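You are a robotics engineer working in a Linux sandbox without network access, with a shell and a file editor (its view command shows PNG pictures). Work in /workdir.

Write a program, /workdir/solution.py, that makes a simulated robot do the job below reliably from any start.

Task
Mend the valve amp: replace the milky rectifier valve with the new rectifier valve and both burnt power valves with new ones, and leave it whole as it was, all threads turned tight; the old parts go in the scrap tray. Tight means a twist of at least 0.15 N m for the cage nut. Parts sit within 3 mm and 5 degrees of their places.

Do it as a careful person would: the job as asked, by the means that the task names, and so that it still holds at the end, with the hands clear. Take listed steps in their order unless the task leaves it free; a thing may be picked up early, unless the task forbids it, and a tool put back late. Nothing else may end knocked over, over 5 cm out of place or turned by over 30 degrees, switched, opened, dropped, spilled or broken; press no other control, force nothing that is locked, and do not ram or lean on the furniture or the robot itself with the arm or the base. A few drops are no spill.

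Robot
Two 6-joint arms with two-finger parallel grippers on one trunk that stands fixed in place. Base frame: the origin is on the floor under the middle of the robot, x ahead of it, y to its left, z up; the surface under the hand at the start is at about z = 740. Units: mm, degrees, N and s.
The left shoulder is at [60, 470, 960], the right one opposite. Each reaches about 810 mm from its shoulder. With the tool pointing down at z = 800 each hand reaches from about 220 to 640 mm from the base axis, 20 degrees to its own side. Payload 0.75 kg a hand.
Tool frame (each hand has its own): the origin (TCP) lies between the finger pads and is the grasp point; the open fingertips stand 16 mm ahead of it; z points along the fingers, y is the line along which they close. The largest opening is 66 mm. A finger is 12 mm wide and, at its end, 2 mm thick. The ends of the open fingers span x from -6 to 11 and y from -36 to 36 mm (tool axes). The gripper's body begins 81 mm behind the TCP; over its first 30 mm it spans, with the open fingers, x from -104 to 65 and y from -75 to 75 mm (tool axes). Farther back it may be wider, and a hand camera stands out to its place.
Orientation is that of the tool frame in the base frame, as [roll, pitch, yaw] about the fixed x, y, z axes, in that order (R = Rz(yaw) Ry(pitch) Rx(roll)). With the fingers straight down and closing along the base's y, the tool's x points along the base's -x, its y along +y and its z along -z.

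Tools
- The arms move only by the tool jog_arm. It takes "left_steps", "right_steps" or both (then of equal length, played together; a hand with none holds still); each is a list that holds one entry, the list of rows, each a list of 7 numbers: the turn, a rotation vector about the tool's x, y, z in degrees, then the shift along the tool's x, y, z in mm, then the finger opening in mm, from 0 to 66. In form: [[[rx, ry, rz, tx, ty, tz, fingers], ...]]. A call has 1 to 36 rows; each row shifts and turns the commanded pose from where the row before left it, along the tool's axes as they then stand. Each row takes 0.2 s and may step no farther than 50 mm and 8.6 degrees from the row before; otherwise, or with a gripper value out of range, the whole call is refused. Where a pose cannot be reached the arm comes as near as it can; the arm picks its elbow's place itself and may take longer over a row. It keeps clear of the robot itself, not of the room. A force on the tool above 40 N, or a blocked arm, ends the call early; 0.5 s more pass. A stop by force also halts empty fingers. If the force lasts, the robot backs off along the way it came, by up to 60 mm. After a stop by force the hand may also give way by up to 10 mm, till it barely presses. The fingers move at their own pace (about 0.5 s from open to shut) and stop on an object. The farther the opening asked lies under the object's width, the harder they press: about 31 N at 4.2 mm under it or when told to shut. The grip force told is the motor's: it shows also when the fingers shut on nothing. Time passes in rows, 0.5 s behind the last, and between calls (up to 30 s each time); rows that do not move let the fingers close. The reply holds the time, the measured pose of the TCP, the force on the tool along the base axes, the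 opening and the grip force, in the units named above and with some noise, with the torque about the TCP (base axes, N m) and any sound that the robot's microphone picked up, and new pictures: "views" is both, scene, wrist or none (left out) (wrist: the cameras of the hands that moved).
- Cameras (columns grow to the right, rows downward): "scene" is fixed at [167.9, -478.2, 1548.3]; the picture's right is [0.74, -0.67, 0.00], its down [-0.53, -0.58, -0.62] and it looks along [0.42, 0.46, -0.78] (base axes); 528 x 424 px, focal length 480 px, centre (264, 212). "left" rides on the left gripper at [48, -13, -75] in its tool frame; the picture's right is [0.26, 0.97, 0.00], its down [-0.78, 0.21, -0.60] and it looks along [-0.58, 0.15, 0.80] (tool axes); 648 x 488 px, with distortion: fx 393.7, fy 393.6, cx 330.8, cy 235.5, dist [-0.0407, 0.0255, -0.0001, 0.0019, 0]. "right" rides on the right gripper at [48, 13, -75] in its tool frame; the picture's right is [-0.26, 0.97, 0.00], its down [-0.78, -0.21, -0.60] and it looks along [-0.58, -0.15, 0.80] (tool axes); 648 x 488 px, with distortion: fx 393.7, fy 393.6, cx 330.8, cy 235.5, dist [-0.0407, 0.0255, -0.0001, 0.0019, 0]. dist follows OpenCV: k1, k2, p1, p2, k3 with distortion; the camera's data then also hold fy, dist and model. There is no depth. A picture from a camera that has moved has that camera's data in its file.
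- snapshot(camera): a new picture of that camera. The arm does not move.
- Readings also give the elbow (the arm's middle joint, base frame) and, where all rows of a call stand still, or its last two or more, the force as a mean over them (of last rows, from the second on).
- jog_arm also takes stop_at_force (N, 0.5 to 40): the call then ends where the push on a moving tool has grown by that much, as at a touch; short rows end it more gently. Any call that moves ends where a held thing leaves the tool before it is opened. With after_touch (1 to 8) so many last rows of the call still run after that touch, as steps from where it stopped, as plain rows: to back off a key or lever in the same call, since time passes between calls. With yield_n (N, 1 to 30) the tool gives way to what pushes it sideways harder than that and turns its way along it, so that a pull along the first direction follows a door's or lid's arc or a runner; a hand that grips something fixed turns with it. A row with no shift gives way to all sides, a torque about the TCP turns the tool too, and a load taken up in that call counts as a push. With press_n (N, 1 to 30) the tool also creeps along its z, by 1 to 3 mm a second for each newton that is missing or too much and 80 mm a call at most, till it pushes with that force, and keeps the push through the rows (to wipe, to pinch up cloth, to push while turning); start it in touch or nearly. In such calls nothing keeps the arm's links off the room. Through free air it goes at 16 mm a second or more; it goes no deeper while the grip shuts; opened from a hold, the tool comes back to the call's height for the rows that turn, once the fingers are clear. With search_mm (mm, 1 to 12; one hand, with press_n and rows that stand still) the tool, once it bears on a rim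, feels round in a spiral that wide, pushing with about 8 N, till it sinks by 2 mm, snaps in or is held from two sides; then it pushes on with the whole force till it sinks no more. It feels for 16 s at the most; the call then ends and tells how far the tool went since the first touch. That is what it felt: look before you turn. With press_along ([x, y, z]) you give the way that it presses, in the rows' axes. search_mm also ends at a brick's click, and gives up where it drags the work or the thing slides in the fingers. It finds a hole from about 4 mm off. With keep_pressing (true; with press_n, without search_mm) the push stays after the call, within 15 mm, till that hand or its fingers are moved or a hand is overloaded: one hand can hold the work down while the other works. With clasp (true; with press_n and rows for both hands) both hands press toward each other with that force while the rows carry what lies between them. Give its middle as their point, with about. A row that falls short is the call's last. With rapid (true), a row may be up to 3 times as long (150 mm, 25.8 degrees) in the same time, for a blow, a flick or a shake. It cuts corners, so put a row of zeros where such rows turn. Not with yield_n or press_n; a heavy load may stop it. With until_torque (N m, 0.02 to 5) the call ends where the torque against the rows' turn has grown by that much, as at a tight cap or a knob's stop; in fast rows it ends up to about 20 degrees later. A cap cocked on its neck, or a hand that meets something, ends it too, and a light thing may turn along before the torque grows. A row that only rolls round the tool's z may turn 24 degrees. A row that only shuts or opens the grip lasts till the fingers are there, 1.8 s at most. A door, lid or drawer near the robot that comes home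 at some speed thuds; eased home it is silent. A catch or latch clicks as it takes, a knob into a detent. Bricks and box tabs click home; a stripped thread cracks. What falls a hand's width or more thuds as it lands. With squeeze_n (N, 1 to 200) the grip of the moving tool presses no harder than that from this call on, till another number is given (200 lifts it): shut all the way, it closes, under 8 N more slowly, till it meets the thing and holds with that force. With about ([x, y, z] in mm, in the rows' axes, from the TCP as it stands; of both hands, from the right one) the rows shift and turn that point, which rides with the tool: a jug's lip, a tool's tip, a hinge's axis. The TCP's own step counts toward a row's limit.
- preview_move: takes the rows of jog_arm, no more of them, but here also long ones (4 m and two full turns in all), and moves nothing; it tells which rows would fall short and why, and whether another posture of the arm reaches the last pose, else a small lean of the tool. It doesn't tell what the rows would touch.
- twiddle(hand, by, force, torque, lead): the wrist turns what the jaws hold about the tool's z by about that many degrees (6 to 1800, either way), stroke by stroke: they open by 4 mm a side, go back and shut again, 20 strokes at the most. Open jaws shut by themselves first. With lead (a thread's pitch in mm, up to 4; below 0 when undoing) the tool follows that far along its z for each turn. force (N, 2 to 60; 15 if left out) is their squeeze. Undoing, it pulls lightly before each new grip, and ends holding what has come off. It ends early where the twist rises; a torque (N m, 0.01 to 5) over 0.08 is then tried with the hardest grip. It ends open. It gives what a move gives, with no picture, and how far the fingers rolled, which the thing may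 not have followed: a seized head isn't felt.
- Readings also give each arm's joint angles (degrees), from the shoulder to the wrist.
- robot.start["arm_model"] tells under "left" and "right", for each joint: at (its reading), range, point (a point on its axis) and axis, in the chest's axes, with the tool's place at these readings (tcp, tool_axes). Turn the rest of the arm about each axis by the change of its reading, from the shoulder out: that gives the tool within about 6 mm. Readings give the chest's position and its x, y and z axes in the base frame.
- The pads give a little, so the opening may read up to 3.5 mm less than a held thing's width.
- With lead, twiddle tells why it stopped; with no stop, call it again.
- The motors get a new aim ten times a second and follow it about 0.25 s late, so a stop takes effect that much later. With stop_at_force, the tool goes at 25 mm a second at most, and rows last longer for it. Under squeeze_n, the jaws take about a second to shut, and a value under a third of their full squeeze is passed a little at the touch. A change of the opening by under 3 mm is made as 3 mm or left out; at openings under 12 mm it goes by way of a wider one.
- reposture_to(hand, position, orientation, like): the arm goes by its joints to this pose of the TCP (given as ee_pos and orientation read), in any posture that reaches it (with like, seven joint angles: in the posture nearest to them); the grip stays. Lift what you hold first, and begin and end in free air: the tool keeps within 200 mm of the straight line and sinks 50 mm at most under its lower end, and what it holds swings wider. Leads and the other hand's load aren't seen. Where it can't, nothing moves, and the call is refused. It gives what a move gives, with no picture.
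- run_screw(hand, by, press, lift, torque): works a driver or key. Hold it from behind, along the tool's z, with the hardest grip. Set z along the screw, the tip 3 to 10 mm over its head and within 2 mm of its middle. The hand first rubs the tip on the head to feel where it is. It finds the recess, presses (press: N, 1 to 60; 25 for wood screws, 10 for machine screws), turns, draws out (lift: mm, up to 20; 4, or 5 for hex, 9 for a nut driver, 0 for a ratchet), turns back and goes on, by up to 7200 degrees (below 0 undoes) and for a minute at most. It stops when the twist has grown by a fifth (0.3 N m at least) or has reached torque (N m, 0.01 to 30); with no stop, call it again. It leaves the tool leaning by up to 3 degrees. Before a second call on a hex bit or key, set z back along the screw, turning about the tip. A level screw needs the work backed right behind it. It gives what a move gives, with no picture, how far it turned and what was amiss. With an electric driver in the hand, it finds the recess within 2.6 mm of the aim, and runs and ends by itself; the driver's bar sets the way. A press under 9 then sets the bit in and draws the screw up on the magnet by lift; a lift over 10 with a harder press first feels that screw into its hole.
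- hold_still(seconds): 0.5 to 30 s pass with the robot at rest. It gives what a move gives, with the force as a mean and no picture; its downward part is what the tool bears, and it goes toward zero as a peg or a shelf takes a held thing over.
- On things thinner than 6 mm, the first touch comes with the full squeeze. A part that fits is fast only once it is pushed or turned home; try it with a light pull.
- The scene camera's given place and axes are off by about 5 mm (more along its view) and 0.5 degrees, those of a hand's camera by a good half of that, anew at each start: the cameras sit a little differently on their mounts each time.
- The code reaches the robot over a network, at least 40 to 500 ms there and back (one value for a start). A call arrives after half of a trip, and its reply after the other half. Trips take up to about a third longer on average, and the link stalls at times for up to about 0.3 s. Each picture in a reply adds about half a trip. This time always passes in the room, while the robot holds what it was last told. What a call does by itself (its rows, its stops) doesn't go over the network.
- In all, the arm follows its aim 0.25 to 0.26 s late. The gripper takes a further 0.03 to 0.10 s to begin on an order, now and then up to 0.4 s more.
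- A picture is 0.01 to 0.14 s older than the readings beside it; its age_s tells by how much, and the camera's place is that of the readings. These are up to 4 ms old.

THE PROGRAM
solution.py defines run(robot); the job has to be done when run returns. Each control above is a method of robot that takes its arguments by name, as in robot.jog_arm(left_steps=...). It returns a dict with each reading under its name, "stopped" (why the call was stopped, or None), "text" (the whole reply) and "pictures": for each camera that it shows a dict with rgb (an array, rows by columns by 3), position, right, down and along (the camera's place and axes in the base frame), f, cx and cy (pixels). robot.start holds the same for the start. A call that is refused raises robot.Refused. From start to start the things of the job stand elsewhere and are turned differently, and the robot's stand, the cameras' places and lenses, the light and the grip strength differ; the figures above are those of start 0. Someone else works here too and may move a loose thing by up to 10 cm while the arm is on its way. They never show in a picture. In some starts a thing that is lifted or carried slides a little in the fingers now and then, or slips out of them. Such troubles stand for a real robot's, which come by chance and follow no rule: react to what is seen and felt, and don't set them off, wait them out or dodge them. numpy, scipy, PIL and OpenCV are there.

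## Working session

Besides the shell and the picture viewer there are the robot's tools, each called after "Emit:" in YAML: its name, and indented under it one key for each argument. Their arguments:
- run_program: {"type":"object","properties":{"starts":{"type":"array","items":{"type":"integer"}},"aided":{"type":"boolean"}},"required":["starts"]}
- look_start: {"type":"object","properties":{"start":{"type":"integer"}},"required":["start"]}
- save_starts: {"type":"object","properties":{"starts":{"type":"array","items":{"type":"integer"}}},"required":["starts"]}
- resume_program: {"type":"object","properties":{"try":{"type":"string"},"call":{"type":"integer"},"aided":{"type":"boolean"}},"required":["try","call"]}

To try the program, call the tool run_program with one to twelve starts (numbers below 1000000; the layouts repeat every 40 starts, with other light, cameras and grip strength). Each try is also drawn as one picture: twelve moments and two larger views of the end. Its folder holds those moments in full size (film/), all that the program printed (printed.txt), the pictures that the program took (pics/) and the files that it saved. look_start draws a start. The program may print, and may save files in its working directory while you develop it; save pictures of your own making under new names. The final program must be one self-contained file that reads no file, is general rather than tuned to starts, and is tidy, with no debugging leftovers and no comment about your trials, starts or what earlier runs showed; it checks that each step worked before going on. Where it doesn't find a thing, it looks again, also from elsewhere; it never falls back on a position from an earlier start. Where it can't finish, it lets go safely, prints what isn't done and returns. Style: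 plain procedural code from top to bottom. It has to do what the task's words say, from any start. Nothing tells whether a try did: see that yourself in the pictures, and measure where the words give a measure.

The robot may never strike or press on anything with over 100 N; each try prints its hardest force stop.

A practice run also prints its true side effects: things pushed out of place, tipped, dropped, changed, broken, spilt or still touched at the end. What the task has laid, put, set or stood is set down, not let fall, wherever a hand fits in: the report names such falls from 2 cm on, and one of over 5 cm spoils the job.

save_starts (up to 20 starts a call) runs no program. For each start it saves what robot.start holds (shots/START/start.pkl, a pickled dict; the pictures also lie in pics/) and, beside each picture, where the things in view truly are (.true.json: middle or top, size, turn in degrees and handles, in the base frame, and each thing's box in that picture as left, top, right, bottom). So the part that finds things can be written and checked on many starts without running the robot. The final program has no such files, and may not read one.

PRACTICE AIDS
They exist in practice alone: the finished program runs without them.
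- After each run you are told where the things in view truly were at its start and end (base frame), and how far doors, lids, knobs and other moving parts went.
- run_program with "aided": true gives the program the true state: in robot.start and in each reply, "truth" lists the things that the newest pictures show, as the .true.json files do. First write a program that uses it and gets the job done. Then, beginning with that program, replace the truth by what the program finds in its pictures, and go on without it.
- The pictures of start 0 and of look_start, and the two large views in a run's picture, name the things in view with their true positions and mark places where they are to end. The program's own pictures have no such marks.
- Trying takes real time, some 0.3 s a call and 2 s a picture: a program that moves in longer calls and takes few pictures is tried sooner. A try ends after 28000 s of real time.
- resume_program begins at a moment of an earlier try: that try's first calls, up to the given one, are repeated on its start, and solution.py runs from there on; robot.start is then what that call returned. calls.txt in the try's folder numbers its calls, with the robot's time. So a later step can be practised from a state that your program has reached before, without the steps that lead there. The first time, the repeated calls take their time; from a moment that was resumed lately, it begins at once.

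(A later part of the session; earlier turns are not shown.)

```bash
cd /workdir && cat src/a_geom.py src/b_shapes.py src/c_vision.py
```

```text
import cv2
import numpy as np
from scipy.spatial import ConvexHull
from scipy.spatial.transform import Rotation

# ---------------------------------------------------------------- poses (4 x 4, mm and degrees)

inv = np.linalg.inv
norm = np.linalg.norm


def place(x=0.0, y=0.0, z=0.0):
    pose = np.eye(4)
    pose[:3, 3] = x, y, z
    return pose


def turn(x=0.0, y=0.0, z=0.0):
    """The pose of a rotation vector."""
    pose = np.eye(4)
    pose[:3, :3] = cv2.Rodrigues(np.radians([x, y, z], dtype=float))[0]
    return pose


def rotvec(matrix):
    return Rotation.from_matrix(matrix[:3, :3]).as_rotvec(degrees=True)


def shifted(pose, step):
    """The pose shifted and turned by six numbers in its own axes."""
    return pose @ place(*step[:3]) @ turn(*step[3:])


def carry(pose, points):
    return np.asarray(points, float) @ pose[:3, :3].T + pose[:3, 3]


def heading(pose):
    """The turn about the vertical, told by the y axis, which stays level in things that lie on their side."""
    return np.degrees(np.arctan2(-pose[0, 1], pose[1, 1]))


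def lean(pose):
    return np.degrees(np.arccos(np.clip(pose[2, 2], -1, 1)))


def upright(x, y, z, yaw=0.0):
    return place(x, y, z) @ turn(z=yaw)


def up(pose, height):
    return place(z=height) @ pose


def gap_between(one, two):
    """The second pose in the axes of the first: shift and rotation vector."""
    relative = inv(one) @ two
    return np.concatenate([relative[:3, 3], rotvec(relative)])


def hand_pose(x, y, z, way=0.0, tilt=0.0):
    """Fingers down, then tilted so that they point toward the compass direction `way`."""
    return upright(x, y, z, way) @ turn(y=180 - tilt)


# ---------------------------------------------------------------- shapes: things are sets of convex parts

def part(points, look=None, fallen=None, opaque=True, solid=True, plain=False, nearest=20.0):
    """A convex part. `look` tells how it differs from its surroundings in (light, red, yellow), and `fallen` tells
    that where it differs for a thing that isn't upright. (0, 0, 0) accepts any contrast; an empty look has no outline.
    A plain part is a background against which other things stand out. From under `nearest` mm, a part isn't looked for."""
    points = np.asarray(points, float)
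    hull = ConvexHull(points)
    planes = hull.equations
    one, corner = np.divmod(np.arange(hull.neighbors.size), 3)
    two = hull.neighbors.ravel()
    crease = (one < two) & (norm(planes[one] - planes[two], axis=1) > 1e-6)
    one, two, corner = one[crease], two[crease], corner[crease]
    ends = np.stack([hull.simplices[one, (corner + 1) % 3], hull.simplices[one, (corner + 2) % 3]], 1)
    return dict(points=points, ends=ends, one=planes[one], two=planes[two], planes=np.unique(planes.round(6), axis=0),
                looks=(look, look if fallen is None else fallen), opaque=opaque, solid=solid, plain=plain, nearest=nearest)


def box(xs, ys, zs, rounding=0.0):
    """The corner points of a box, which may have rounded edges."""
    signs = np.array([(i, j, k) for i in (-1, 1) for j in (-1, 1) for k in (-1, 1)])
    spans = np.array([xs, ys, zs], float)
    middle, half = spans.mean(1), np.ptp(spans, axis=1) / 2
    if not rounding:
        return middle + signs * half
    ways = np.array([(i, j, k) for i in (0, 1) for j in (0, 1) for k in (0, 1)][1:], float)
    ways /= norm(ways, axis=1)[:, None]
    return (middle + signs[:, None] * (half - rounding + rounding * ways)).reshape(-1, 3)


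def turned(profile, x=0.0, y=0.0, sides=32):
    """The points of an upright round body, from its (height, radius) pairs."""
    angles = np.arange(sides) * 2 * np.pi / sides
    return np.array([(x + r * np.cos(a), y + r * np.sin(a), z) for z, r in profile for a in angles])


def dome(top, radius, height):
    return [(top - height + height * np.sin(a), radius * np.cos(a)) for a in np.radians([0, 18, 36, 54, 72, 85])]



# ---------------------------------------------------------------- the things of the job and the hands

TABLE = 740.0
DECK = 54.0                       # the amp's top, over the table
SOCKETS = (57.0, 0.0, -57.0)      # along the amp, from its middle; the first takes the rectifier
SEATED = 56.0                     # a valve's foot in its socket, over the table
STUD = -124.0                     # along the amp; the cage's other tab sits on a pin opposite
SLOTS = (64.0, 0.0, -64.0)        # along the holder; the first holds the rectifier
RECTIFIER = dict(height=90.5, glass=16.1, base=17.4, mica=13.9)
POWER = dict(height=82.0, glass=14.2, base=15.8, mica=12.4)
KINDS = (RECTIFIER, POWER, POWER)

ANY, DARK, PALE, LIGHTER, DARKER = (0, 0, 0), (-1, -1, -1), (1, -2, 0), (1, 0, 0), (-1, 0, 0)
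RED, BRASS, YELLOW, GREY = (0, 3, 0), (0, 0, 4), (0, -2, 3), (-0.5, -2, -3)


def rod(low, high, radius, look=None, x=0.0, y=0.0, **more):
    return part(turned([(low, radius), (high, radius)], x, y), look, **more)


def disc(z, radius, look, x=0.0, y=0.0, **more):
    return rod(z - 0.1, z, radius, look, x, y, opaque=False, **more)


def amp_shape():
    """Origin on the table under the middle socket; x points away from the front panel."""
    parts = [part(box((-44, 135.3), (-150, 150), (8.3, DECK), 2), plain=True),
             part(np.concatenate([box((x, 135.3), (-150, 150), (z, DECK), 2) for x, z in ((-43, 8.3), (-44, 49))]), RED, opaque=False),
             part(box((-43.8, -43.7), (-148.6, 148.6), (9.6, 52.8)), (1, -2, 1), opaque=False),
             part(box((-66, -44), (-126, -110), (18, 34)), opaque=False),
             part(box((86.7, 116.9), (64.3, 137.7), (DECK, 120.1), 1), DARK),
             part(box((87, 117), (-138.2, -72.3), (DECK, 109.1), 1), DARK),
             part(box((74.6, 129.4), (72, 130), (55.2, 111.8), 5.8), DARK),
             part(box((74.6, 129.4), (-130.2, -80.7), (55.2, 100.6), 5.8), DARK),
             rod(DECK, 68, 3, y=-STUD), rod(DECK, 69.5, 2.8, (0, -2, 0), y=STUD)]
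    for y, z, radius in ((32, 105, 15.1), (-8.2, 101, 12.1), (-44.4, 101, 12.1)):
        parts += [rod(DECK, z, radius, None, 104.2, y), disc(z, radius, PALE, 104.2, y)]
    for y in (-40, 10, 60):
        parts.append(part(carry(place(0, y, 26.1) @ turn(y=-90), turned([(44, 10.6), (58, 8.5)])), (-1, 0, -1)))
    for y in SOCKETS:
        parts += [rod(DECK, 68.1, 16, PALE, y=y), disc(68.1, 4, DARKER, y=y)]
    return parts


def cage_shape():
    """Origin in the middle of its underside."""
    parts = [part(box((-28.5, 28.5), (-87.5, 87.5), (0, 99)), fallen=PALE), part(box((-6.7, 6.7), (-30, 30), (100, 120), 3), DARK),
             part(box((-29.1, 29.1), (-88.1, 88.1), (100.1, 100.2)), ANY, opaque=False)]
    for side in (-1, 1):
        parts += [part(box((-12, 12), (80 * side, 135 * side), (2.8, 2.9)), PALE), disc(2.9, 3.3, DARKER, y=side * STUD)]
    return parts


def nut_shape():
    """Origin in the middle of its underside."""
    faces = [disc(z + 0.05, radius - 0.2, ANY) for z, radius in ((0, 8), (6, 12), (18, 12))]
    return [rod(0, 6, 8, BRASS), rod(6, 18, 12, BRASS), disc(0.05, 3.1, DARKER), disc(18.05, 3.1, ANY, fallen=DARKER), *faces]


def valve_shape(kind, new):
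    """Origin at the foot of its spigot."""
    height, glass, base, mica = kind.values()
    cap = dome(height, glass, 11)
    bulb = turned([(28, glass)] + cap)
    parts = [rod(0, 12, 4, solid=False), rod(12, 33, base, ANY if kind is RECTIFIER else DARK, fallen=ANY)]
    if not new:
        return parts + [part(bulb, PALE) if kind is RECTIFIER else part(bulb, DARK, ANY)]
    return parts + [part(bulb, opaque=False), part(turned(cap), ANY, ()), rod(39.7, 40.2, mica, LIGHTER, fallen=ANY),
                    rod(height - 19, height - 18.5, mica, fallen=ANY), rod(40.4, height - 19, 7.3, DARKER, fallen=()),
                    rod(30, height - 8, 9, fallen=GREY, opaque=False, nearest=280)]


def holder_shape():
    return [part(box((-93.8, 93.8), (-27.8, 27.8), (0, 16.2)), ANY, plain=True)]


def tray_shape():
    corners = [turned([(0, 11.7), (28.5, 11.7)], x, y, 16) for x in (-63.4, 63.4) for y in (-63.4, 63.4)]
    walls = [part(carry(turn(z=yaw), box((71, 75), (-75, 75), (0, 28.5))), opaque=False) for yaw in (0, 90, 180, 270)]
    return [part(np.concatenate(corners), YELLOW, opaque=False, solid=False), part(box((-72, 72), (-72, 72), (0, 4)), plain=True), *walls]


def stand_shape():
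    return [part(box((-200, 170), (-600, 600), (TABLE, 835)), opaque=False)]


def hand_shape(gap, look=None):
    """In the tool's axes; only the fingers' ends can have a look."""
    parts = [part(box((-35, 17), (-75, 75), (-105, -81))), part(box((-35, 25), (-25, 25), (-220, -105))),
             part(box((-104, -50), (-22, 22), (-140, -92))), part(box((42, 66), (-26, 26), (-120, -68)), opaque=False)]
    for side in (-1, 1):
        def piece(*levels):
            return [(x, side * (gap / 2 + y), z) for z, xs, ys in levels for x in xs for y in ys]
        waist = (-30.65, (-17.4, 18.6), (4.3, 20.9))
        parts += [part(piece((16.3, (-1.2, 8.8), (0, 1.75)), waist), look),
                  part(piece((-30, *waist[1:]), (-47, (-28, 28), (5.5, 26)), (-81, (-20, 20), (6, 26))))]
    return parts
# ---------------------------------------------------------------- fitting shapes to pictures

ON_TABLE = (5, 5, 0, 0, 0, 3)                 # doubts about a pose, along and about its axes
FALLEN = (4, 4, 4, 5, 5, 5)
IN_HAND = (1.5, 0.6, 1.5, 0.7, 2.5, 0.7)
IN_PLACE = (0.5, 0.5, 0.5, 0.2, 0.2, 0.1)


def body(pose, parts=(), parent=None, spread=(0,) * 6, **more):
    """Something whose pose can be fitted; with a parent, the pose is relative to that body. `spread` is
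    the doubt about it along and about its own axes or, if it is held, those of the hand."""
    return dict(pose=pose.copy(), parts=parts, parent=parent, spread=np.array(spread, float), held=False,
                step=np.zeros(6), doubt=np.zeros((6, 6)), match=0.0, seen=0, **more)


def own_pose(thing):
    step = shifted(np.eye(4), thing["step"])
    return step @ thing["pose"] if thing["held"] else thing["pose"] @ step


def world_pose(thing):
    pose = own_pose(thing)
    return pose if thing["parent"] is None else world_pose(thing["parent"]) @ pose


def camera_pose(picture):
    u, _, v = np.linalg.svd(np.column_stack([picture["right"], picture["down"], picture["along"]]))
    pose = place(*picture["position"])
    pose[:3, :3] = u @ v
    return pose


def project(picture, points):
    """Pixels of points given in the camera's axes."""
    depth = np.maximum(points[..., 2], 1.0)
    x, y = np.clip(points[..., 0] / depth, -3, 3), np.clip(points[..., 1] / depth, -3, 3)
    k1, k2, p1, p2, _ = picture.get("dist", np.zeros(5))
    r2 = x * x + y * y
    k = 1 + k1 * r2 + k2 * r2 * r2
    u = x * k + 2 * p1 * x * y + p2 * (r2 + 2 * x * x)
    v = y * k + p1 * (r2 + 2 * y * y) + 2 * p2 * x * y
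    return np.stack([picture["f"] * u + picture["cx"] - 0.5,
                     picture.get("fy", picture["f"]) * v + picture["cy"] - 0.5], -1)


def shades(picture):
    """Per pixel: lightness, redness and yellowness, then the plain colours."""
    if "shades" not in picture:
        colour = cv2.GaussianBlur(picture["rgb"].astype(np.float32), (0, 0), 0.7)
        r, g, b = np.moveaxis(colour, 2, 0)
        total = r + g + b + 40
        picture["shades"] = np.dstack([np.log(total), (r - 2 * g + b) / total, (g - b) / total]), colour
    return picture["shades"]


def hidden(shape, eye, points, margin):
    """Which of the points a convex part, grown by the margin, hides from the eye."""
    planes = shape["planes"]
    start = planes[:, :3] @ eye + planes[:, 3] - margin
    slope = (points - eye) @ planes[:, :3].T
    cross = -start / np.where(np.abs(slope) < 1e-9, 1e-9, slope)
    enter = np.where(slope < -1e-9, cross, 0).max(1)
    leave = np.where(slope < -1e-9, 1, cross).min(1)
    return enter < np.minimum(leave, 1)


def outline(shape, look, parts, eye, spacing):
    """Points on a part's outline as seen from the eye, `spacing` radians apart, each with the way inward and
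    its look. In front of another part of the same look, it has no outline."""
    facing = [planes[:, :3] @ eye + planes[:, 3] > 0 for planes in (shape["one"], shape["two"])]
    a, b = shape["points"][shape["ends"][facing[0] != facing[1]].T]
    pieces = np.ceil(norm(b - a, axis=1) / 0.5).astype(int)
    edge = np.repeat(np.arange(len(a)), pieces)
    share = (np.arange(len(edge)) - np.repeat(np.cumsum(pieces) - pieces, pieces) + 0.5) / pieces[edge]
    points = a[edge] + share[:, None] * (b - a)[edge]
    inward = np.cross(points - eye, (b - a)[edge])
    angle = norm(inward, axis=1) / pieces[edge] / norm(points - eye, axis=1) ** 2
    inward *= (np.sign(inward @ (shape["points"].mean(0) - eye)) / (norm(inward, axis=1) + 1e-9))[:, None]
    pick = np.diff(np.floor(np.cumsum(angle) / spacing + 0.5), prepend=0) > 0
    points, inward = points[pick], inward[pick]
    for other in parts:
        if look == other["looks"][0] != ANY and other is not shape:
            pick = ~hidden(other, eye, 2 * (points - 0.5 * inward) - eye, 0)
            points, inward = points[pick], inward[pick]
    return points, inward, np.tile(np.float32(look), (len(points), 1))


def shows(shape, eye):
    """Whether a part is well away from the eye and, if it is flat, isn't seen edge-on."""
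    offset = eye - shape["points"].mean(0)
    return norm(offset) > shape["nearest"] and (np.abs(offset[np.ptp(shape["points"], axis=0) < 0.3]) > 0.08 * norm(offset)).all()


def usable(picture, pixels, border=0):
    """Which of these pixels lie in the picture, off its border and off what was masked in it."""
    height, width = picture["rgb"].shape[:2]
    u, v = np.moveaxis(np.rint(pixels).astype(int), -1, 0)
    inside = (u >= border) & (u < width - border) & (v >= border) & (v < height - border)
    return inside & (picture["mask"][v * inside, u * inside] == 0) if "mask" in picture else inside


def mask(picture, camera, things):
    """Masks the known things in a picture, all but their plain parts."""
    picture["mask"] = np.zeros(picture["rgb"].shape[:2], np.uint8)
    for thing in things:
        for shape in thing["parts"]:
            ahead = carry(inv(world_pose(camera)) @ world_pose(thing), shape["points"])
            if shape["opaque"] and not shape["plain"] and ahead[:, 2].min() > 15:
                cv2.fillConvexPoly(picture["mask"], cv2.convexHull(np.int32(project(picture, ahead))), 1)
    picture["mask"] = cv2.dilate(picture["mask"], np.ones((9, 9)))


def outlines(picture, camera, things, spacing=5.0):
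    """For each thing, the points of its outline that the picture should show."""
    poses = [inv(world_pose(camera)) @ world_pose(thing) for thing in things]
    eyes = [inv(pose)[:3, 3] for pose in poses]
    found = []
    for thing, pose, eye in zip(things, poses, eyes):
        looks = [shape["looks"][int(lean(world_pose(thing)) > 45)] for shape in thing["parts"]]
        rims = [outline(shape, look, thing["parts"], eye, spacing / picture["f"])
                for shape, look in zip(thing["parts"], looks) if look and shows(shape, eye)]
        if not rims:
            continue
        points, inward, looks = (np.concatenate(column) for column in zip(*rims))
        ahead = carry(pose, points)
        pixels = project(picture, ahead)
        keep = np.flatnonzero((ahead[:, 2] > 15) & usable(picture, pixels, 5))
        for other, other_pose, other_eye in zip(things, poses, eyes):
            there = carry(inv(other_pose), ahead)
            for shape in other["parts"]:
                if shape["opaque"] and len(keep):
                    keep = keep[~hidden(shape, other_eye, there[keep], -0.3 if other is thing else 0.5)]
        if len(keep):
            normals = project(picture, carry(pose, points[keep] + 0.1 * inward[keep])) - pixels[keep]
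            found.append(dict(picture=picture, camera=camera, thing=thing, points=points[keep], looks=looks[keep],
                              normals=normals / (norm(normals, axis=1)[:, None] + 1e-12)))
    return found


def rim_pixels(rim):
    return project(rim["picture"], carry(inv(world_pose(rim["camera"])) @ world_pose(rim["thing"]), rim["points"]))


def contrast(looks, slopes):
    """How strongly a change of shades, going inward, fits a look: about 1 for a faint edge."""
    signed = np.einsum("...k,...k", looks, slopes)
    return np.where(looks.any(-1), signed, norm(slopes * (1, 2, 2), axis=-1)) / 0.05


def find_edges(rim, reach):
    """Looks across the outline for the edge that fits best; notes where it lies and how clear it is."""
    pixels, normals = rim_pixels(rim), rim["normals"]
    steps = np.arange(-reach - 3, reach + 4)
    line = pixels[:, None] + steps[:, None] * normals[:, None]
    along = normals[:, None, ::-1] * (1, -1)
    slopes = []
    for image in shades(rim["picture"]):
        profile = sum(cv2.remap(image, (line + k * along).astype(np.float32), None, cv2.INTER_LINEAR,
                                borderMode=cv2.BORDER_REPLICATE) for k in (-1.2, 0, 1.2)) / 3
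        slopes.append((profile[:, 2:] - profile[:, :-2]) / 2)
    steps = steps[1:-1]
    strength = contrast(rim["looks"][:, None], slopes[0])
    peak = (strength >= np.roll(strength, 1, 1)) & (strength >= np.roll(strength, -1, 1)) & (np.abs(steps) <= reach)
    merit = np.sqrt(np.clip(strength, 0, 6)) * peak * np.exp(-(steps / reach) ** 2)
    rows, best = np.arange(len(pixels)), merit.argmax(1).clip(2, len(steps) - 3)
    clear = (strength * peak)[rows, best]
    sharp = norm(slopes[1], axis=2)
    best += np.stack([sharp[rows, best + k] for k in (-1, 0, 1)]).argmax(0) - 1
    before, here, after = (sharp[rows, best + k] for k in (-1, 0, 1))
    offset = steps[best] + np.clip((before - after) / np.minimum(2 * (before - 2 * here + after), -1e-6), -0.6, 0.6)
    rim["edges"] = pixels + offset[:, None] * normals
    rim["clear"] = np.clip(clear * 2 - 1, 0, 1)


def misfit(rim):
    return ((rim_pixels(rim) - rim["edges"]) * rim["normals"]).sum(1)


def moving_parts(views):
    """The (body, axis) pairs that a fit may change."""
    bodies = {}
    for _, camera, things in views:
        for thing in (camera, *things):
            while thing is not None:
                bodies[id(thing)], thing = thing, thing["parent"]
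    return [(thing, axis) for thing in bodies.values() for axis in np.flatnonzero(thing["spread"])]


def slopes_of(measure, free):
    """A measure, and its change per unit of doubt in each free axis."""
    value, columns = measure(), []
    for thing, axis in free:
        thing["step"][axis] += 0.01
        columns.append((measure() - value) * thing["spread"][axis] / 0.01)
        thing["step"][axis] -= 0.01
    return value, np.stack(columns, -1)


def refine(views, reaches=(10, 6, 4, 3, 2), spacing=5.0):
    """Moves the bodies of the (picture, camera, things) views till their outlines lie on edges.
    Each thing is told which share of its outline matches; the number of matching points is returned."""
    free = moving_parts(views)
    rims = []
    for reach in reaches:
        rims = [rim for view in views for rim in outlines(*view, spacing)]
        if not rims:
            break
        for rim in rims:
            find_edges(rim, reach)
        clear = np.concatenate([rim["clear"] for rim in rims])
        if free:
            error, slopes = slopes_of(lambda: np.concatenate([misfit(rim) for rim in rims]), free)
            known = np.array([thing["step"][axis] / thing["spread"][axis] for thing, axis in free])
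            change = np.zeros(len(free))
            for scale in reach * np.array([0.6, 0.4, 0.3, 0.25, 0.25]):
                weights = clear / (1 + ((error + slopes @ change) / scale) ** 2) ** 2 / (1 + scale) ** 2
                doubt = inv(slopes.T * weights @ slopes + np.eye(len(free)))
                change = -doubt @ (slopes.T @ (weights * error) + known)
            for (thing, axis), amount, row in zip(free, change, doubt):
                thing["step"][axis] += amount * thing["spread"][axis]
                own = [other is thing for other, _ in free]
                thing["doubt"][axis, thing["spread"] > 0] = row[own] * thing["spread"][axis] * thing["spread"][thing["spread"] > 0]
    total = 0.0
    for thing in {id(thing): thing for view in views for thing in view[2]}.values():
        hits = [rim["clear"] * (np.abs(misfit(rim)) < 1.2) for rim in rims if rim["thing"] is thing]
        hits = np.concatenate(hits) if hits else np.zeros(0)
        thing["seen"], thing["match"] = len(hits), hits.sum() / max(len(hits), 1)
        total += hits.sum()
    return total


def share_matched(things, caution=6):
    """The share of their outlines that matches; a short outline counts for less."""
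    return sum(thing["match"] * thing["seen"] for thing in things) / (sum(thing["seen"] for thing in things) + caution)


def gradients(picture, blur):
    key = "gradients", blur
    if key not in picture:
        image = cv2.GaussianBlur(shades(picture)[0], (0, 0), blur)
        picture[key] = np.stack(np.gradient(image, axis=(1, 0)), 2) * blur
    return picture[key]


def agreement(rim, blur, pixels):
    """For each set of pixels for an outline, how well it lies on fitting edges of the blurred picture."""
    picture, normals, looks = rim["picture"], np.float32(rim["normals"]), rim["looks"]
    inside = usable(picture, pixels)
    u, v = np.moveaxis(np.rint(pixels).astype(int), -1, 0) * inside
    change = gradients(picture, blur)[v, u]
    across = change[..., 0, :] * normals[..., :1] + change[..., 1, :] * normals[..., 1:]
    along = change[..., 0, :] * normals[..., 1:] - change[..., 1, :] * normals[..., :1]
    strength = contrast(looks, across) - 0.5 * np.abs(contrast(looks, along))
    return (inside * np.tanh(np.maximum(strength, 0) / 2)).sum(-1)


def search(views, tries=5):
    """Like refine, but from farther off: scatters guesses over the bodies' doubt and refines the best."""
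    free = moving_parts(views)
    rims = [rim for view in views for rim in outlines(*view, 11.0)]
    if not rims:
        return refine(views)
    motions = [slopes_of(lambda: rim_pixels(rim), free) for rim in rims]
    dice = np.random.default_rng(0)
    start = np.array([thing["step"][axis] / thing["spread"][axis] for thing, axis in free])
    guesses = dice.normal(size=(5000, len(free))) - start
    for blur, kept, jitter in ((6, 150, 0.3), (6, 100, 0.15), (3, 60, 0.08), (3, 40, 0)):
        merit = -0.5 * ((guesses + start) ** 2).sum(1)
        for rim, (pixels, slopes) in zip(rims, motions):
            merit += np.concatenate([agreement(rim, blur, pixels + np.einsum("ijk,gk->gij", slopes, some))
                                     for some in np.array_split(guesses, 10)])
        guesses = guesses[np.argsort(-merit)[:kept]]
        if jitter:
            guesses = np.concatenate([guesses, (guesses + jitter * dice.normal(size=(15, *guesses.shape))).reshape(-1, len(free))])
    slopes = np.concatenate([slopes.reshape(-1, len(free)) for _, slopes in motions])
    chosen = [np.zeros(len(free))]
    for guess in guesses:
        if len(chosen) <= tries and all(np.abs(slopes @ (guess - other)).mean() > 3 for other in chosen):
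            chosen.append(guess)
    results = []
    for guess in chosen:
        for (thing, axis), amount in zip(free, guess + start):
            thing["step"][axis] = amount * thing["spread"][axis]
        merit = refine(views, (10, 5, 3), 8.0)
        steps = np.array([thing["step"][axis] / thing["spread"][axis] for thing, axis in free])
        results.append((merit - 0.5 * steps @ steps, steps))
    for (thing, axis), amount in zip(free, max(results, key=lambda result: result[0])[1]):
        thing["step"][axis] = amount * thing["spread"][axis]
    return refine(views, (4, 3, 2))


def floor_map(things):
    """The height of the table and of all that stands on it, for squares of 2 mm around the robot."""
    floor = np.full((1000, 1000), TABLE, np.float32)
    solids = [carry(world_pose(thing), shape["points"]) for thing in things for shape in thing["parts"] if shape["solid"]]
    for points in sorted(solids, key=lambda points: points[:, 2].max()):
        cv2.fillConvexPoly(floor, cv2.convexHull(np.int32(points[:, :2] / 2 + 500)), points[:, 2].max())
    return floor


def resting(floor, thing, stance, spots):
    """Where a thing in this stance rests at these spots: on the level that bears the half of it."""
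    ends = np.concatenate([shape["points"][shape["ends"]] for shape in thing["parts"] if shape["solid"]])
    points = carry(stance, np.concatenate([ends[:, 0] + share * (ends[:, 1] - ends[:, 0]) for share in (0, 0.33, 0.67)]))
    under = np.unique(np.rint(points[:, :2] / 8), axis=0) * 8
    x, y = np.int32((spots[:, None, :2] + under) / 2 + 500).clip(0, 999).T
    return np.column_stack([spots[:, :2], np.sort(floor[y, x], axis=0)[len(under) // 2] - points[:, 2].min()])


def edge_maps(picture, look, width):
    """For each of 16 directions: how clearly an edge of this look, however faint, crosses a window around each pixel."""
    key = "edges", tuple(look), width
    if key not in picture:
        right, down = np.moveaxis(gradients(picture, 1.0), 2, 0)
        maps = picture[key] = np.zeros((16, *right.shape[:2]), np.int8)
        for way, angle in enumerate(np.arange(16, dtype=np.float32) * np.pi / 8):
            across = contrast(look, right * np.cos(angle) + down * np.sin(angle))
            along = contrast(look, right * np.sin(angle) - down * np.cos(angle))
            clear = np.tanh(np.maximum(across - 1.5 * np.abs(along) - 0.1, 0) / 0.5) * (picture.get("mask", 0) == 0)
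            maps[way] = cv2.blur(cv2.dilate(np.uint8(100 * clear), np.ones((width, width))), (3, 3))
        maps -= np.int8(0.7 * maps.mean(0) + 10)
    return picture[key]


def likeness(picture, camera, things, shifts, width):
    """How well the outline of these things lies on the picture's edges, for each of these shifts."""
    to_camera, merits = inv(world_pose(camera)), np.zeros(len(shifts))
    for rim in outlines(dict(f=picture["f"], cx=1250, cy=1250, rgb=np.empty((2500, 2500, 0))), camera, things, width):
        points = carry(world_pose(rim["thing"]), rim["points"]) + shifts[:, None]
        pixels = project(picture, np.float32(carry(to_camera, points)))
        inside = usable(picture, pixels)
        u, v = np.moveaxis(np.rint(pixels).astype(int), -1, 0) * inside
        ways = np.rint(np.arctan2(*rim["normals"].T[::-1]) * 8 / np.pi).astype(int) % 16
        for look in np.unique(rim["looks"], axis=0):
            own = (rim["looks"] == look).all(1)
            merits += (edge_maps(picture, look, width)[ways[own], v[:, own], u[:, own]] * inside[:, own]).sum(1, float)
    return merits


def doubt_about(thing):
    """The doubt about a loose thing: less if it stands upright on the table."""
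    return ON_TABLE if abs(thing["pose"][2, 3] - TABLE) + lean(thing["pose"]) < 0.1 else FALLEN


def hunt(views, thing, stances, centre, reach, pitch, floor=None, guesses=()):
    """Tries a thing in these stances at all places within reach of a centre, at its height or else on a floor.
    The likeliest poses and the guessed ones are fitted in full, and the best of those is kept."""
    side = np.arange(-reach, reach + 1, pitch)
    offsets = np.stack([*np.meshgrid(side, side), np.zeros((len(side), len(side)))], -1).reshape(-1, 3)
    spots, tiles = centre + offsets, np.rint(offsets / max(reach + 1, 60)) @ (1, 10, 0)
    places = np.array([spots if floor is None else resting(floor, thing, stance, spots) for stance in stances])
    bodies = views[0][2] + [camera for _, camera, _ in views]
    group = [other for other in bodies if thing is other or thing is other["parent"]]
    merits = np.zeros(places.shape[:2])
    for tile in np.unique(tiles):
        for row, stance, near in zip(merits, stances, places[:, tiles == tile]):
            thing["pose"], thing["step"] = place(*near.mean(0)) @ stance, np.zeros(6)
            for picture, camera, _ in views:
                row[tiles == tile] += likeness(picture, camera, group, near - near.mean(0), pitch // 2 * 2 + 3)
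    poses, results = list(guesses), []
    for _ in range(6):
        k, n = np.unravel_index(merits.argmax(), merits.shape)
        alike = [norm(rotvec(inv(stances[k]) @ stance)) < 25 for stance in stances]
        merits[np.ix_(alike, norm(spots - spots[n], axis=1) < 4 * pitch)] = -np.inf
        poses.append(place(*places[k, n]) @ stances[k])
    for pose in poses:
        thing["pose"] = pose
        thing["spread"] = np.array(doubt_about(thing), float)
        for other in bodies:
            other["step"] = np.zeros(6)
        search(views, 3)
        results.append((share_matched(group, 25), [dict(other) for other in bodies]))
    for other, state in zip(bodies, max(results, key=lambda result: result[0])[1]):
        other.update(state)
    refine(views, (3, 2))
```

```bash
cd /workdir && cat src/d_arm.py src/e_look.py
```

```text
# ---------------------------------------------------------------- the arms: geometry, true poses, moves

UPPER_ARM, FOREARM, WRIST = np.hypot(300, 60), 300.0, 200.0
LIMITS = np.array([[-170, -100, 22, -170, 8, -170], [170, 68, 170, 170, 120, 170]])
FRICTION = np.array([0.15, 1.1, 0.3, 0.05, 0.15, 0.1])       # degrees by which a joint trails its aim
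STIFFNESS = np.array([2.75, 4.5, 6.3, 1.0, 2.6, 1.0])        # N m for each degree
WARP_DOUBT = np.array([3.5] * 6 + [12, 12, 4] + [1.2] * 3 + [0.3] * 3)
PADS = (3.5, 0, 8)                                           # the point of the tool at which things are gripped


class Trouble(Exception):
    """A step didn't work."""


def forward(arm, joints):
    """The tool's pose as it is read at these six joint angles."""
    waist, shoulder, elbow, twist, pitch, roll = joints
    return (upright(60, 470 * arm["side"], 960, waist) @ turn(y=shoulder) @ place(60, 0, 300) @ turn(y=elbow)
            @ upright(0, 0, FOREARM, twist) @ turn(y=pitch) @ upright(0, 0, WRIST, roll))


def backward(arm, pose):
    """The joint angles at which the tool reads this pose."""
    x, y, z = pose[:3, 3] - WRIST * pose[:3, 2] - (60, 470 * arm["side"], 960)
    span = min(norm((x, y, z)), UPPER_ARM + FOREARM - 1e-6)
    waist, slope = np.degrees([np.arctan2(y, x), np.arctan2(np.hypot(x, y), z)])
    upper, lower = (np.degrees(np.arccos((a * a + span * span - b * b) / (2 * a * span)))
                    for a, b in ((UPPER_ARM, FOREARM), (FOREARM, UPPER_ARM)))
    shoulder = slope - upper - np.degrees(np.arctan2(60, 300))
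    wrist = inv(turn(z=waist) @ turn(y=slope + lower)) @ pose
    return np.array([waist, shoulder, slope + lower - shoulder,
                     *Rotation.from_matrix(wrist[:3, :3]).as_euler("ZYZ", degrees=True)])


def true_pose(arm, joints, warp=None):
    """Where the tool truly is. The warp holds six joint offsets, a shift of the arm and a local rest."""
    warp = arm["warp"] if warp is None else warp
    return shifted(place(*warp[6:9]) @ forward(arm, joints + warp[:6]), warp[9:])


def joints_for(arm, pose):
    warp = arm["warp"]
    return backward(arm, place(*-warp[6:9]) @ pose @ inv(shifted(np.eye(4), warp[9:]))) - warp[:6]


def ease(arm, *poses):
    """How many degrees the joints stay from their limits at these poses."""
    joints = np.array([joints_for(arm, pose) for pose in poses])
    return min((joints - LIMITS[0]).min(), (LIMITS[1] - joints).min())


def slopes_by(function, values):
    here = function(values)
    return np.array([gap_between(here, function(values + 0.01 * axis)) / 0.01 for axis in np.eye(len(values))]).T


def new_arm(robot, name):
    arm = dict(robot=robot, name=name, side=1 if name == "left" else -1, grip=66.0, gap=None, load=None, heard="",
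               hand=body(np.eye(4)), warp=np.zeros(15), doubt=np.diag(WARP_DOUBT ** 2), learned=None,
               lag=np.stack([np.zeros(6), FRICTION], 1), lag_doubt=np.zeros((6, 2, 2)))
    arm["lag_doubt"][:, 0, 0], arm["lag_doubt"][:, 1, 1] = 0.3, (0.3 * FRICTION) ** 2
    note(arm, robot.start)
    arm["aim"] = forward(arm, arm["joints"])
    arm["told_mount"] = inv(arm["aim"]) @ camera_pose(robot.start["pictures"][name])
    arm["camera"] = body(arm["told_mount"], parent=arm["hand"])
    return arm


def set_joints(arm, read_pose):
    arm["joints"] = backward(arm, read_pose)
    arm["hand"]["pose"], arm["hand"]["step"] = true_pose(arm, arm["joints"]), np.zeros(6)


def note(arm, reply):
    """Takes the arm's readings from a reply."""
    name = arm["name"]
    pose = place(*reply[name + "_ee_pos"])
    pose[:3, :3] = Rotation.from_euler("xyz", reply[name + "_orientation"], degrees=True).as_matrix()
    set_joints(arm, pose)
    if arm["gap"] != reply[name + "_finger_gap"]:
        arm["gap"] = reply[name + "_finger_gap"]
        arm["hand"]["parts"] = hand_shape(arm["gap"])
    arm["force"] = np.array(reply.get(name + "_mean force", reply[name + "_wrist_force"]))
    arm["heard"] += str(reply.get("heard", ""))


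def where(arm):
    return world_pose(arm["hand"])


def play(arm, steps, rest=2, **options):
    """Plays (aimed joint angles, finger opening) steps. Tells whether they ended at a torque that was asked for."""
    rows, aim = [], arm["aim"]
    for joints, grip in steps:
        goal = forward(arm, joints)
        step = gap_between(aim, goal)
        most = 23.0 if norm(step[:5]) < 1e-6 else 8.4
        for left in range(int(max(norm(step[:3]) / 48, norm(step[3:]) / most)) + 1, 0, -1):
            step = gap_between(aim, goal) / left
            aim = shifted(aim, step)
            rows.append(([*step[3:], *step[:3], grip], aim))
    rows += [([0, 0, 0, 0, 0, 0, rows[-1][0][6]], aim)] * rest
    for first in range(0, len(rows), 36):
        chunk = rows[first:first + 36]
        order = {arm["name"] + "_steps": [[[float(value) for value in row] for row, _ in chunk]]}
        reply = arm["robot"].jog_arm(**order, views="none", **options)
        note(arm, reply)
        arm["aim"], arm["grip"] = chunk[-1][1], chunk[-1][0][6]
        if reply["stopped"] or "out of reach" in reply["text"]:
            arm["aim"] = forward(arm, arm["joints"])
            arm["lag_doubt"][:, 0, 0] += 0.3
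            if "torque grew" in str(reply["stopped"]):
                return True
            raise Trouble(f"the {arm['name']} arm was stopped: {reply['stopped'] or 'out of reach'}")
    if arm["load"] is not None and arm["gap"] < 5:
        raise Trouble(f"the {arm['load']['name']} slipped out")
    return False


def aim_for(arm, joints, way=0.0):
    """What to aim at for the soft joints to end at these angles, each coming the given way."""
    return joints + arm["lag"][:, 0] + arm["lag"][:, 1] * way


def learn_lag(arm, aim, way, moved):
    """Updates each joint's sag and friction from how far it trails its aim after a free move."""
    for joint in np.flatnonzero(way):
        doubt, slope = arm["lag_doubt"][joint], np.array([1, way[joint]])
        doubt[0, 0] += 0.004 + 0.003 * min(abs(moved[joint]), 30)
        gain = doubt @ slope / (slope @ doubt @ slope + 0.03)
        arm["lag"][joint] += gain * (aim[joint] - arm["joints"][joint] - slope @ arm["lag"][joint])
        doubt -= np.outer(gain, slope @ doubt)


def straight(arm, start, poses, pace):
    """The joint angles that take the true tool in straight lines through the poses, `pace` mm apart."""
    path = []
    for goal in poses:
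        shift, spin = goal[:3, 3] - start[:3, 3], rotvec(inv(start) @ goal)
        count = int(max(norm(shift) / pace, norm(spin) / min(pace, 7.0))) + 1
        path += [joints_for(arm, place(*share * shift) @ start @ turn(*share * spin))
                 for share in np.arange(1, count + 1) / count]
        start = goal
    return path


def lead(arm, path):
    """The steps that lead the joints along a path, ahead of their friction, and the way each goes at last."""
    steps, before, way = [], arm["joints"], np.zeros(6)
    for joints in path:
        if (joints < LIMITS[0]).any() or (joints > LIMITS[1]).any():
            raise Trouble(f"the {arm['name']} arm can't reach its place")
        moves = np.abs(joints - before) > 0.04
        way, before = np.where(moves, np.sign(joints - before), way), np.where(moves, joints, before)
        steps.append((aim_for(arm, joints, way), arm["grip"]))
    return steps, way


def follow(arm, path):
    """Follows a path, and leaves the joints resting in the middle of their friction. Tells whether the hand is free."""
    (steps, way), before = lead(arm, path), arm["joints"]
    play(arm, steps + steps[-1:] * 3 + [(aim_for(arm, path[-1]), arm["grip"])], rest=1)
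    if norm(gap_between(true_pose(arm, path[-1]), where(arm))[:3]) > 25:
        raise Trouble(f"the {arm['name']} arm met something on its way")
    free = arm["force"][2] < 5.5 and norm(arm["force"]) < 14
    if free:
        learn_lag(arm, steps[-1][0], way, arm["joints"] - before)
    return free


def miss_of(arm, pose, point=PADS):
    """How far a point of the tool is off its place at this pose, in base axes."""
    return carry(where(arm), point) - carry(pose, point)


def move(arm, *poses, pace=20.0, within=np.inf, point=PADS):
    """Moves in straight lines, and corrects till a point of the tool is within so much of its goal
    (twice that in height) or the hand touches something."""
    for _ in range(6):
        free, poses = follow(arm, straight(arm, where(arm), poses, pace)), poses[-1:]
        askew = norm(gap_between(poses[0], where(arm))[3:])
        if not free or max(norm(miss_of(arm, poses[0], point) * (1, 1, 0.5)), askew) < within:
            break


def set_grip(arm, opening):
    aim = aim_for(arm, arm["joints"])
    play(arm, [(aim, arm["grip"]), (aim, opening)])


def push(arm, poses, force, point=PADS):
    """Leads the tool along poses at which something holds it back, so that it bears on that with an upward force."""
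    path = [joints_for(arm, pose) for pose in poses]
    slopes = slopes_by(lambda joints: true_pose(arm, joints) @ place(*point), path[0])[:3]
    give = np.degrees(slopes.T @ poses[0][2, :3] * force) / 1000 / STIFFNESS
    aims = [aim_for(arm, joints + give, np.clip((joints + give - before) / 0.2, -1, 1))
            for before, joints in zip([arm["joints"]] + path, path)]
    ramp = list(np.linspace(backward(arm, arm["aim"]), aims[0], 5)[1:])
    play(arm, [(aim, arm["grip"]) for aim in ramp + aims[1:]], rest=3)


def pull(arm, height, most):
    """Draws straight up, harder and harder. Tells whether the hand rose by this height under `most` newtons."""
    start, force, rise = where(arm), 3.0, 0.0
    while -arm["force"][2] < most and force < 2 * most + 10:
        force += 3
        push(arm, [up(start, rise)], force)
        risen = where(arm)[2, 3] - start[2, 3]
        if risen > height:
            return True
        force, rise = force - min(max(risen - rise, 0), 3), max(risen, rise)
    return False


def lower(arm, pose, most=15.0):
    """Lowers the hand toward and past the pose at which it should touch down, till it does."""
    for depth in np.arange(0, most + 1, 3.0):
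        goal = up(pose, -depth)
        play(arm, lead(arm, straight(arm, where(arm), [goal], 5.0))[0], rest=3)
        if where(arm)[2, 3] > goal[2, 3] + 2 and arm["force"][2] > 2.5:
            return
    raise Trouble(f"the {arm['name']} hand found nothing to set its load on")


def surface(parts):
    """Points spread over convex parts."""
    points = []
    for shape in parts:
        corners = shape["points"][::len(shape["points"]) // 17 * 2 + 1]
        one, two = np.triu_indices(len(corners), 1)
        points += [corners] + [corners[one] + share * (corners[two] - corners[one]) for share in (0.2, 0.4, 0.6, 0.8)]
    return np.concatenate(points)


def clearance(cell, arm, poses, gap=None, but=()):
    """For each pose, how far the hand and its load, or else the empty hand with this opening, would stay from
    the table and all else that is known, up to 30 mm."""
    load = arm["load"] if gap is None else None
    points = surface(hand_shape(arm["gap"] if gap is None else gap))
    if load is not None:
        points = np.concatenate([points, carry(load["pose"], surface(load["parts"]))])
    points = np.stack([carry(pose, points) for pose in poses])
    distances = np.minimum(points[..., 2] - TABLE, 30.0)
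    for thing in cell["things"]:
        if not among(thing, (arm["hand"], load, *but)):
            there = carry(inv(world_pose(thing)), points)
            for shape in filter(lambda shape: shape["solid"], thing["parts"]):
                near = ((there > shape["points"].min(0) - 30) & (there < shape["points"].max(0) + 30)).all(-1)
                planes = shape["planes"]
                distances[near] = np.minimum(distances[near], (there[near] @ planes[:, :3].T + planes[:, 3]).max(1))
    return distances.min(1)


def among(thing, things):
    return any(thing is other for other in things)


def travel(cell, arm, goal):
    """Goes to a pose by the lowest way that is clear: up, over by the joints, and down."""
    start, best = where(arm), (-np.inf, None)
    room = min(18.0, *clearance(cell, arm, [start, goal]) - 2)
    top, rises = max(start[2, 3], goal[2, 3]), (0, 30, 60, 100, 150, 210)
    heights = [(top + one, top + two) for one in rises for two in rises]
    for one, two in [(start[2, 3], goal[2, 3])] + sorted(heights, key=lambda pair: (max(pair), -min(pair))):
        ends = up(start, one - start[2, 3]), up(goal, two - goal[2, 3])
        one, two = (joints_for(arm, pose).clip(*LIMITS) for pose in ends)
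        over = list(np.linspace(one, two, int(np.abs((two - one) * (1.5, 1.5, 1.2, 1, 1, 1)).max() / 6) + 2))
        path = np.clip(straight(arm, start, ends[:1], 30) + over + straight(arm, ends[1], [goal], 30), *LIMITS)
        checks = [true_pose(arm, joints) for a, b in zip(path, path[1:]) for joints in (a, (a + b) / 2)]
        best = max(best, (clearance(cell, arm, checks).min(), path), key=lambda way: way[0])
        if best[0] > room:
            break
    if best[0] < min(room, 8.0):
        raise Trouble(f"the {arm['name']} arm finds no clear way")
    follow(arm, best[1])


# ---------------------------------------------------------------- looking: what is where, and where the hands truly are

def warp_slopes(arm):
    return slopes_by(lambda warp: true_pose(arm, arm["joints"], warp), arm["warp"])


def facing(arm, target, way, tilt, distance):
    """The hand's pose at which its camera sees the target between the fingertips, from this far."""
    pose, eye = hand_pose(0, 0, 0, way, tilt), arm["told_mount"][:3, 3]
    sight = ((0, 0, 10) - eye) / norm((0, 0, 10) - eye)
    return place(*target - carry(pose, eye + distance * sight)) @ pose


def photograph(arm):
    """Takes a picture with a hand's camera and frees the hand for a fit by the doubt about its pose."""
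    picture = arm["picture"] = arm["robot"].snapshot(camera=arm["name"])["pictures"][arm["name"]]
    away = 1e3 if arm["learned"] is None else norm(gap_between(arm["learned"], where(arm)) * (1, 1, 1, 3, 3, 3))
    keep = np.where(np.arange(15) < 9, 1, 0.9 * np.exp(-away / 150))
    arm["warp"] *= keep
    arm["doubt"] = np.outer(keep, keep) * arm["doubt"] + np.diag((1 - keep ** 2) * WARP_DOUBT ** 2)
    set_joints(arm, camera_pose(picture) @ inv(arm["told_mount"]))
    slopes = warp_slopes(arm)
    arm["hand"]["spread"] = 1.2 * np.sqrt(np.diag(slopes @ arm["doubt"] @ slopes.T))
    return picture


def learn_warp(arm):
    """Changes the warp so that it gives the hand's fitted pose."""
    seen = where(arm)
    for _ in range(3):
        slopes = warp_slopes(arm)
        link = arm["doubt"] @ slopes.T
        arm["warp"] += link @ inv(slopes @ link) @ gap_between(true_pose(arm, arm["joints"]), seen)
    noise = 9 * arm["hand"]["doubt"] + np.diag([0.04] * 3 + [0.005] * 3)
    arm["doubt"] -= link @ inv(slopes @ link + noise) @ link.T
    arm["hand"]["pose"], arm["hand"]["step"], arm["learned"] = seen, np.zeros(6), seen


def fix(thing, keep=True):
    """Ends a thing's fit: it stays as fitted, or else as it was."""
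    if keep:
        thing["pose"] = own_pose(thing)
    thing["step"], thing["spread"] = np.zeros(6), np.zeros(6)


def attach(thing, parent, held=False):
    pose = world_pose(thing)
    thing.update(pose=pose if parent is None else inv(world_pose(parent)) @ pose, parent=parent, held=held)


def root_of(thing):
    return thing if thing["parent"] is None else root_of(thing["parent"])


def matches(cell, thing, share=0.5):
    """Whether a thing, with what stands on it, fitted the last pictures."""
    return share_matched([other for other in cell["things"] if thing is other or thing is other["parent"]]) > share


def look(cell, arms, loose=()):
    """Fits the hands and the loose (thing, spread) pairs to new pictures of these hands' cameras.
    Tells whether the hands and the first loose thing fit; a poor fit changes nothing."""
    roots = [cell["amp"], cell["left"]["hand"], cell["right"]["hand"]] + [root_of(thing) for thing, _ in loose]
    things = [thing for thing in cell["things"] if among(root_of(thing), roots)]
    views = [(photograph(arm), arm["camera"], things) for arm in arms]
    for thing, spread in loose:
        thing["spread"] = np.array(spread, float)

    def fits(share):
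        return share_matched(things) > share and all(matches(cell, thing) for thing, _ in loose[:1])

    search(views)
    for unsure in (things, [thing for thing, _ in loose]):
        if unsure and not fits(0.62):
            for thing in unsure:
                thing["spread"] *= 2.5
            search(views)
    good = fits(0.5)
    for thing, _ in loose:
        fix(thing, good and matches(cell, thing))
    for arm in arms:
        if good:
            learn_warp(arm)
        fix(arm["hand"], False)
    return good


def calibrate_camera(arm):
    """Finds how the camera truly sits, from the fingers in its pictures at several openings."""
    robot, name = arm["robot"], arm["name"]
    shots = [(robot.start["pictures"][name], robot.start[name + "_finger_gap"])]
    for opening in (20, 42, 66):
        set_grip(arm, opening)
        shots.append((robot.snapshot(camera=name)["pictures"][name], arm["gap"]))
    arm["told_mount"] = inv(forward(arm, arm["joints"])) @ camera_pose(shots[-1][0])
    camera = body(arm["told_mount"], spread=[2.6] * 3 + [0.3] * 3)
    fingers = [body(np.eye(4), hand_shape(gap, (-1, 0, -2))) for _, gap in shots]
    search([(picture, camera, [pair]) for (picture, _), pair in zip(shots, fingers)], 8)
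    arm["camera"]["pose"] = own_pose(camera)
    return share_matched(fingers) > 0.65


def find_amp(cell, arm):
    """Seeks the amp with a hand's camera. Gives the hand's pose in the amp's axes, and the amp's pose."""
    for y, way in ((0, 30), (-90, 25), (90, 30), (0, 45)):
        travel(cell, arm, facing(arm, (520, y, TABLE + 40), -way * arm["side"], 8, 450))
        if not calibrate_camera(arm):
            continue
        picture = photograph(arm)
        amp = body(np.eye(4), amp_shape())
        cage = body(place(z=DECK), cage_shape(), amp)
        arm["hand"]["spread"] = np.array([6, 6, 6, 3, 3, 1.0])
        stances = [turn(z=yaw) for yaw in range(-30, 31, 4)]
        hunt([(picture, arm["camera"], [arm["hand"], amp, cage])], amp, stances, (520, 0, TABLE), 170, 10)
        hand = inv(own_pose(amp)) @ where(arm)
        fix(arm["hand"], False)
        if amp["seen"] > 100 and min(share_matched([amp]), share_matched([cage])) > 0.5 and share_matched([amp, cage]) > 0.65:
            return hand, own_pose(amp)
    raise Trouble("the amp wasn't found")


def bearing(arm, point):
    """The compass direction from an arm's shoulder to a point."""
    return np.degrees(np.arctan2(point[1] - 470 * arm["side"], point[0] - 60))


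def other_arm(cell, arm):
    return cell["right" if arm is cell["left"] else "left"]


def park(cell, arm):
    pose = hand_pose(320, 300 * arm["side"], 1020, -30 * arm["side"], 10)
    if norm(miss_of(arm, pose)) > 40:
        travel(cell, arm, pose)


def peer(cell, arm, target, distance, aside=0):
    """Brings a hand's camera to see a point from this far. Tells whether it can."""
    for tilt in (0, 15, -15, 30):
        pose = facing(arm, target, bearing(arm, target) + aside, tilt, distance)
        if ease(arm, pose) > 3 and clearance(cell, arm, [pose])[0] > 20:
            travel(cell, arm, pose)
            return True
    return False


def corners_of(thing):
    return np.concatenate([shape["points"] for shape in thing["parts"] if shape["solid"]])


def middle_of(thing):
    return (corners_of(thing).min(0) + corners_of(thing).max(0)) / 2


def all_but(cell, thing):
    """All that is known, but for the hands, a thing and what stands on it."""
    roots = thing, cell["left"]["hand"], cell["right"]["hand"]
    return [other for other in cell["things"] if not among(root_of(other), roots)]


def survey_view(cell, arm, thing):
    """A new view in which to hunt for a thing; whatever else is known can only hide it there."""
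    look(cell, [arm])
    group = [other for other in cell["things"] if root_of(other) is thing]
    others = [body(world_pose(other), [dict(shape, looks=(None, None)) for shape in other["parts"]])
              for other in cell["things"] if not among(other, group)]
    camera = body(world_pose(arm["camera"]), spread=(1.5, 1.5, 1.5, 0, 0, 0))
    if "kind" in thing:
        mask(arm["picture"], camera, others)
    return arm["picture"], camera, group + others


def settle(cell, thing):
    """Notes that a loose thing is in its seat, or rests flat on what is under it, if it was seen nearly so."""
    pose, middle, seat = thing["pose"], middle_of(thing), thing["seat"]
    if seat and norm((pose - world_pose(seat))[:2, 3]) < 8 and lean(pose) < 10:
        return attach(thing, seat["parent"])
    floor = floor_map(all_but(cell, thing))
    for tilt in thing["tilts"]:
        stance = turn(z=heading(pose)) @ turn(y=tilt) @ place(*-middle)
        flat = place(*resting(floor, thing, stance, carry(pose, [middle]))[0]) @ stance
        if norm(gap_between(flat, pose)) < 13:
            thing["pose"] = flat


def lose(cell, thing):
    """Notes that a thing has to be found, somewhere around where it was."""
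    pose = world_pose(thing)
    thing.update(pose=upright(*pose[:2, 3], TABLE, heading(pose)), parent=None, held=False)
    cell["lost"] = thing


def seek(cell, views, thing, centre, reach, pitch):
    """Hunts for a thing in its seat and in all the ways that it can rest around a point. Tells whether it may be there."""
    stances = [turn(z=heading(cell["amp"]["pose"]) + yaw) @ turn(y=tilt) @ place(*-middle_of(thing))
               for tilt in thing["tilts"] for yaw in ([0] if thing["round"] and tilt % 180 == 0 else thing["yaws"])]
    guesses = [world_pose(each) for each in (thing, thing["seat"]) if each]
    hunt(views, thing, stances, centre, reach, pitch, floor_map(all_but(cell, thing)), guesses)
    fix(thing)
    return matches(cell, thing, 0.4)


def confirm(cell, arm, thing, view):
    """Takes a closer look, from another side, at where a view shows a lost thing. Tells whether it is there."""
    target, size = carry(thing["pose"], middle_of(thing)), np.ptp(corners_of(thing), axis=0).max()
    if not any(peer(cell, arm, target, size + far, aside * arm["side"]) for aside in (-25, 25, 0) for far in (150, 230)):
        return False
    seek(cell, [survey_view(cell, arm, thing), view], thing, target, 15, 3)
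    return look(cell, [arm], [(thing, doubt_about(thing))])


def find(cell, thing):
    """Seeks a thing ever farther around where it was, with one hand's camera and then the other's."""
    lose(cell, thing)
    last, views = thing["pose"], []
    for arm in thing["arm"], other_arm(cell, thing["arm"]):
        park(cell, other_arm(cell, arm))
        for x, y, aside in ((0, 0, 0), (0, 0, -50), (0, 0, 50), (-150, 0, 0), (0, 150, 0), (0, -150, 0),
                            (-150, 150, 0), (-150, -150, 0), (120, 0, 0)):
            target, thing["pose"] = carry(last, (0, 0, 30)) + (x, y, 0), last
            if peer(cell, arm, target, 380, aside):
                views = [survey_view(cell, arm, thing)] + views[:2]
                if seek(cell, views, thing, target, 140, 5) and confirm(cell, arm, thing, views[0]):
                    cell["lost"] = None
                    return settle(cell, thing)
    raise Trouble(f"the {thing['name']} wasn't found")


def sight(cell, arm, thing):
    """Looks at a thing from nearby; it has to be about where it was."""
    root = root_of(thing)
    loose = [(root, doubt_about(root))] * (root is not cell["amp"]) + [(thing, IN_PLACE)] * (root is not thing)
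    seen = look(cell, [arm], loose)
    if not (seen and matches(cell, thing)):
        lose(cell, thing if seen else loose[0][0])
        raise Trouble(f"the {thing['name']} isn't where it was")
```

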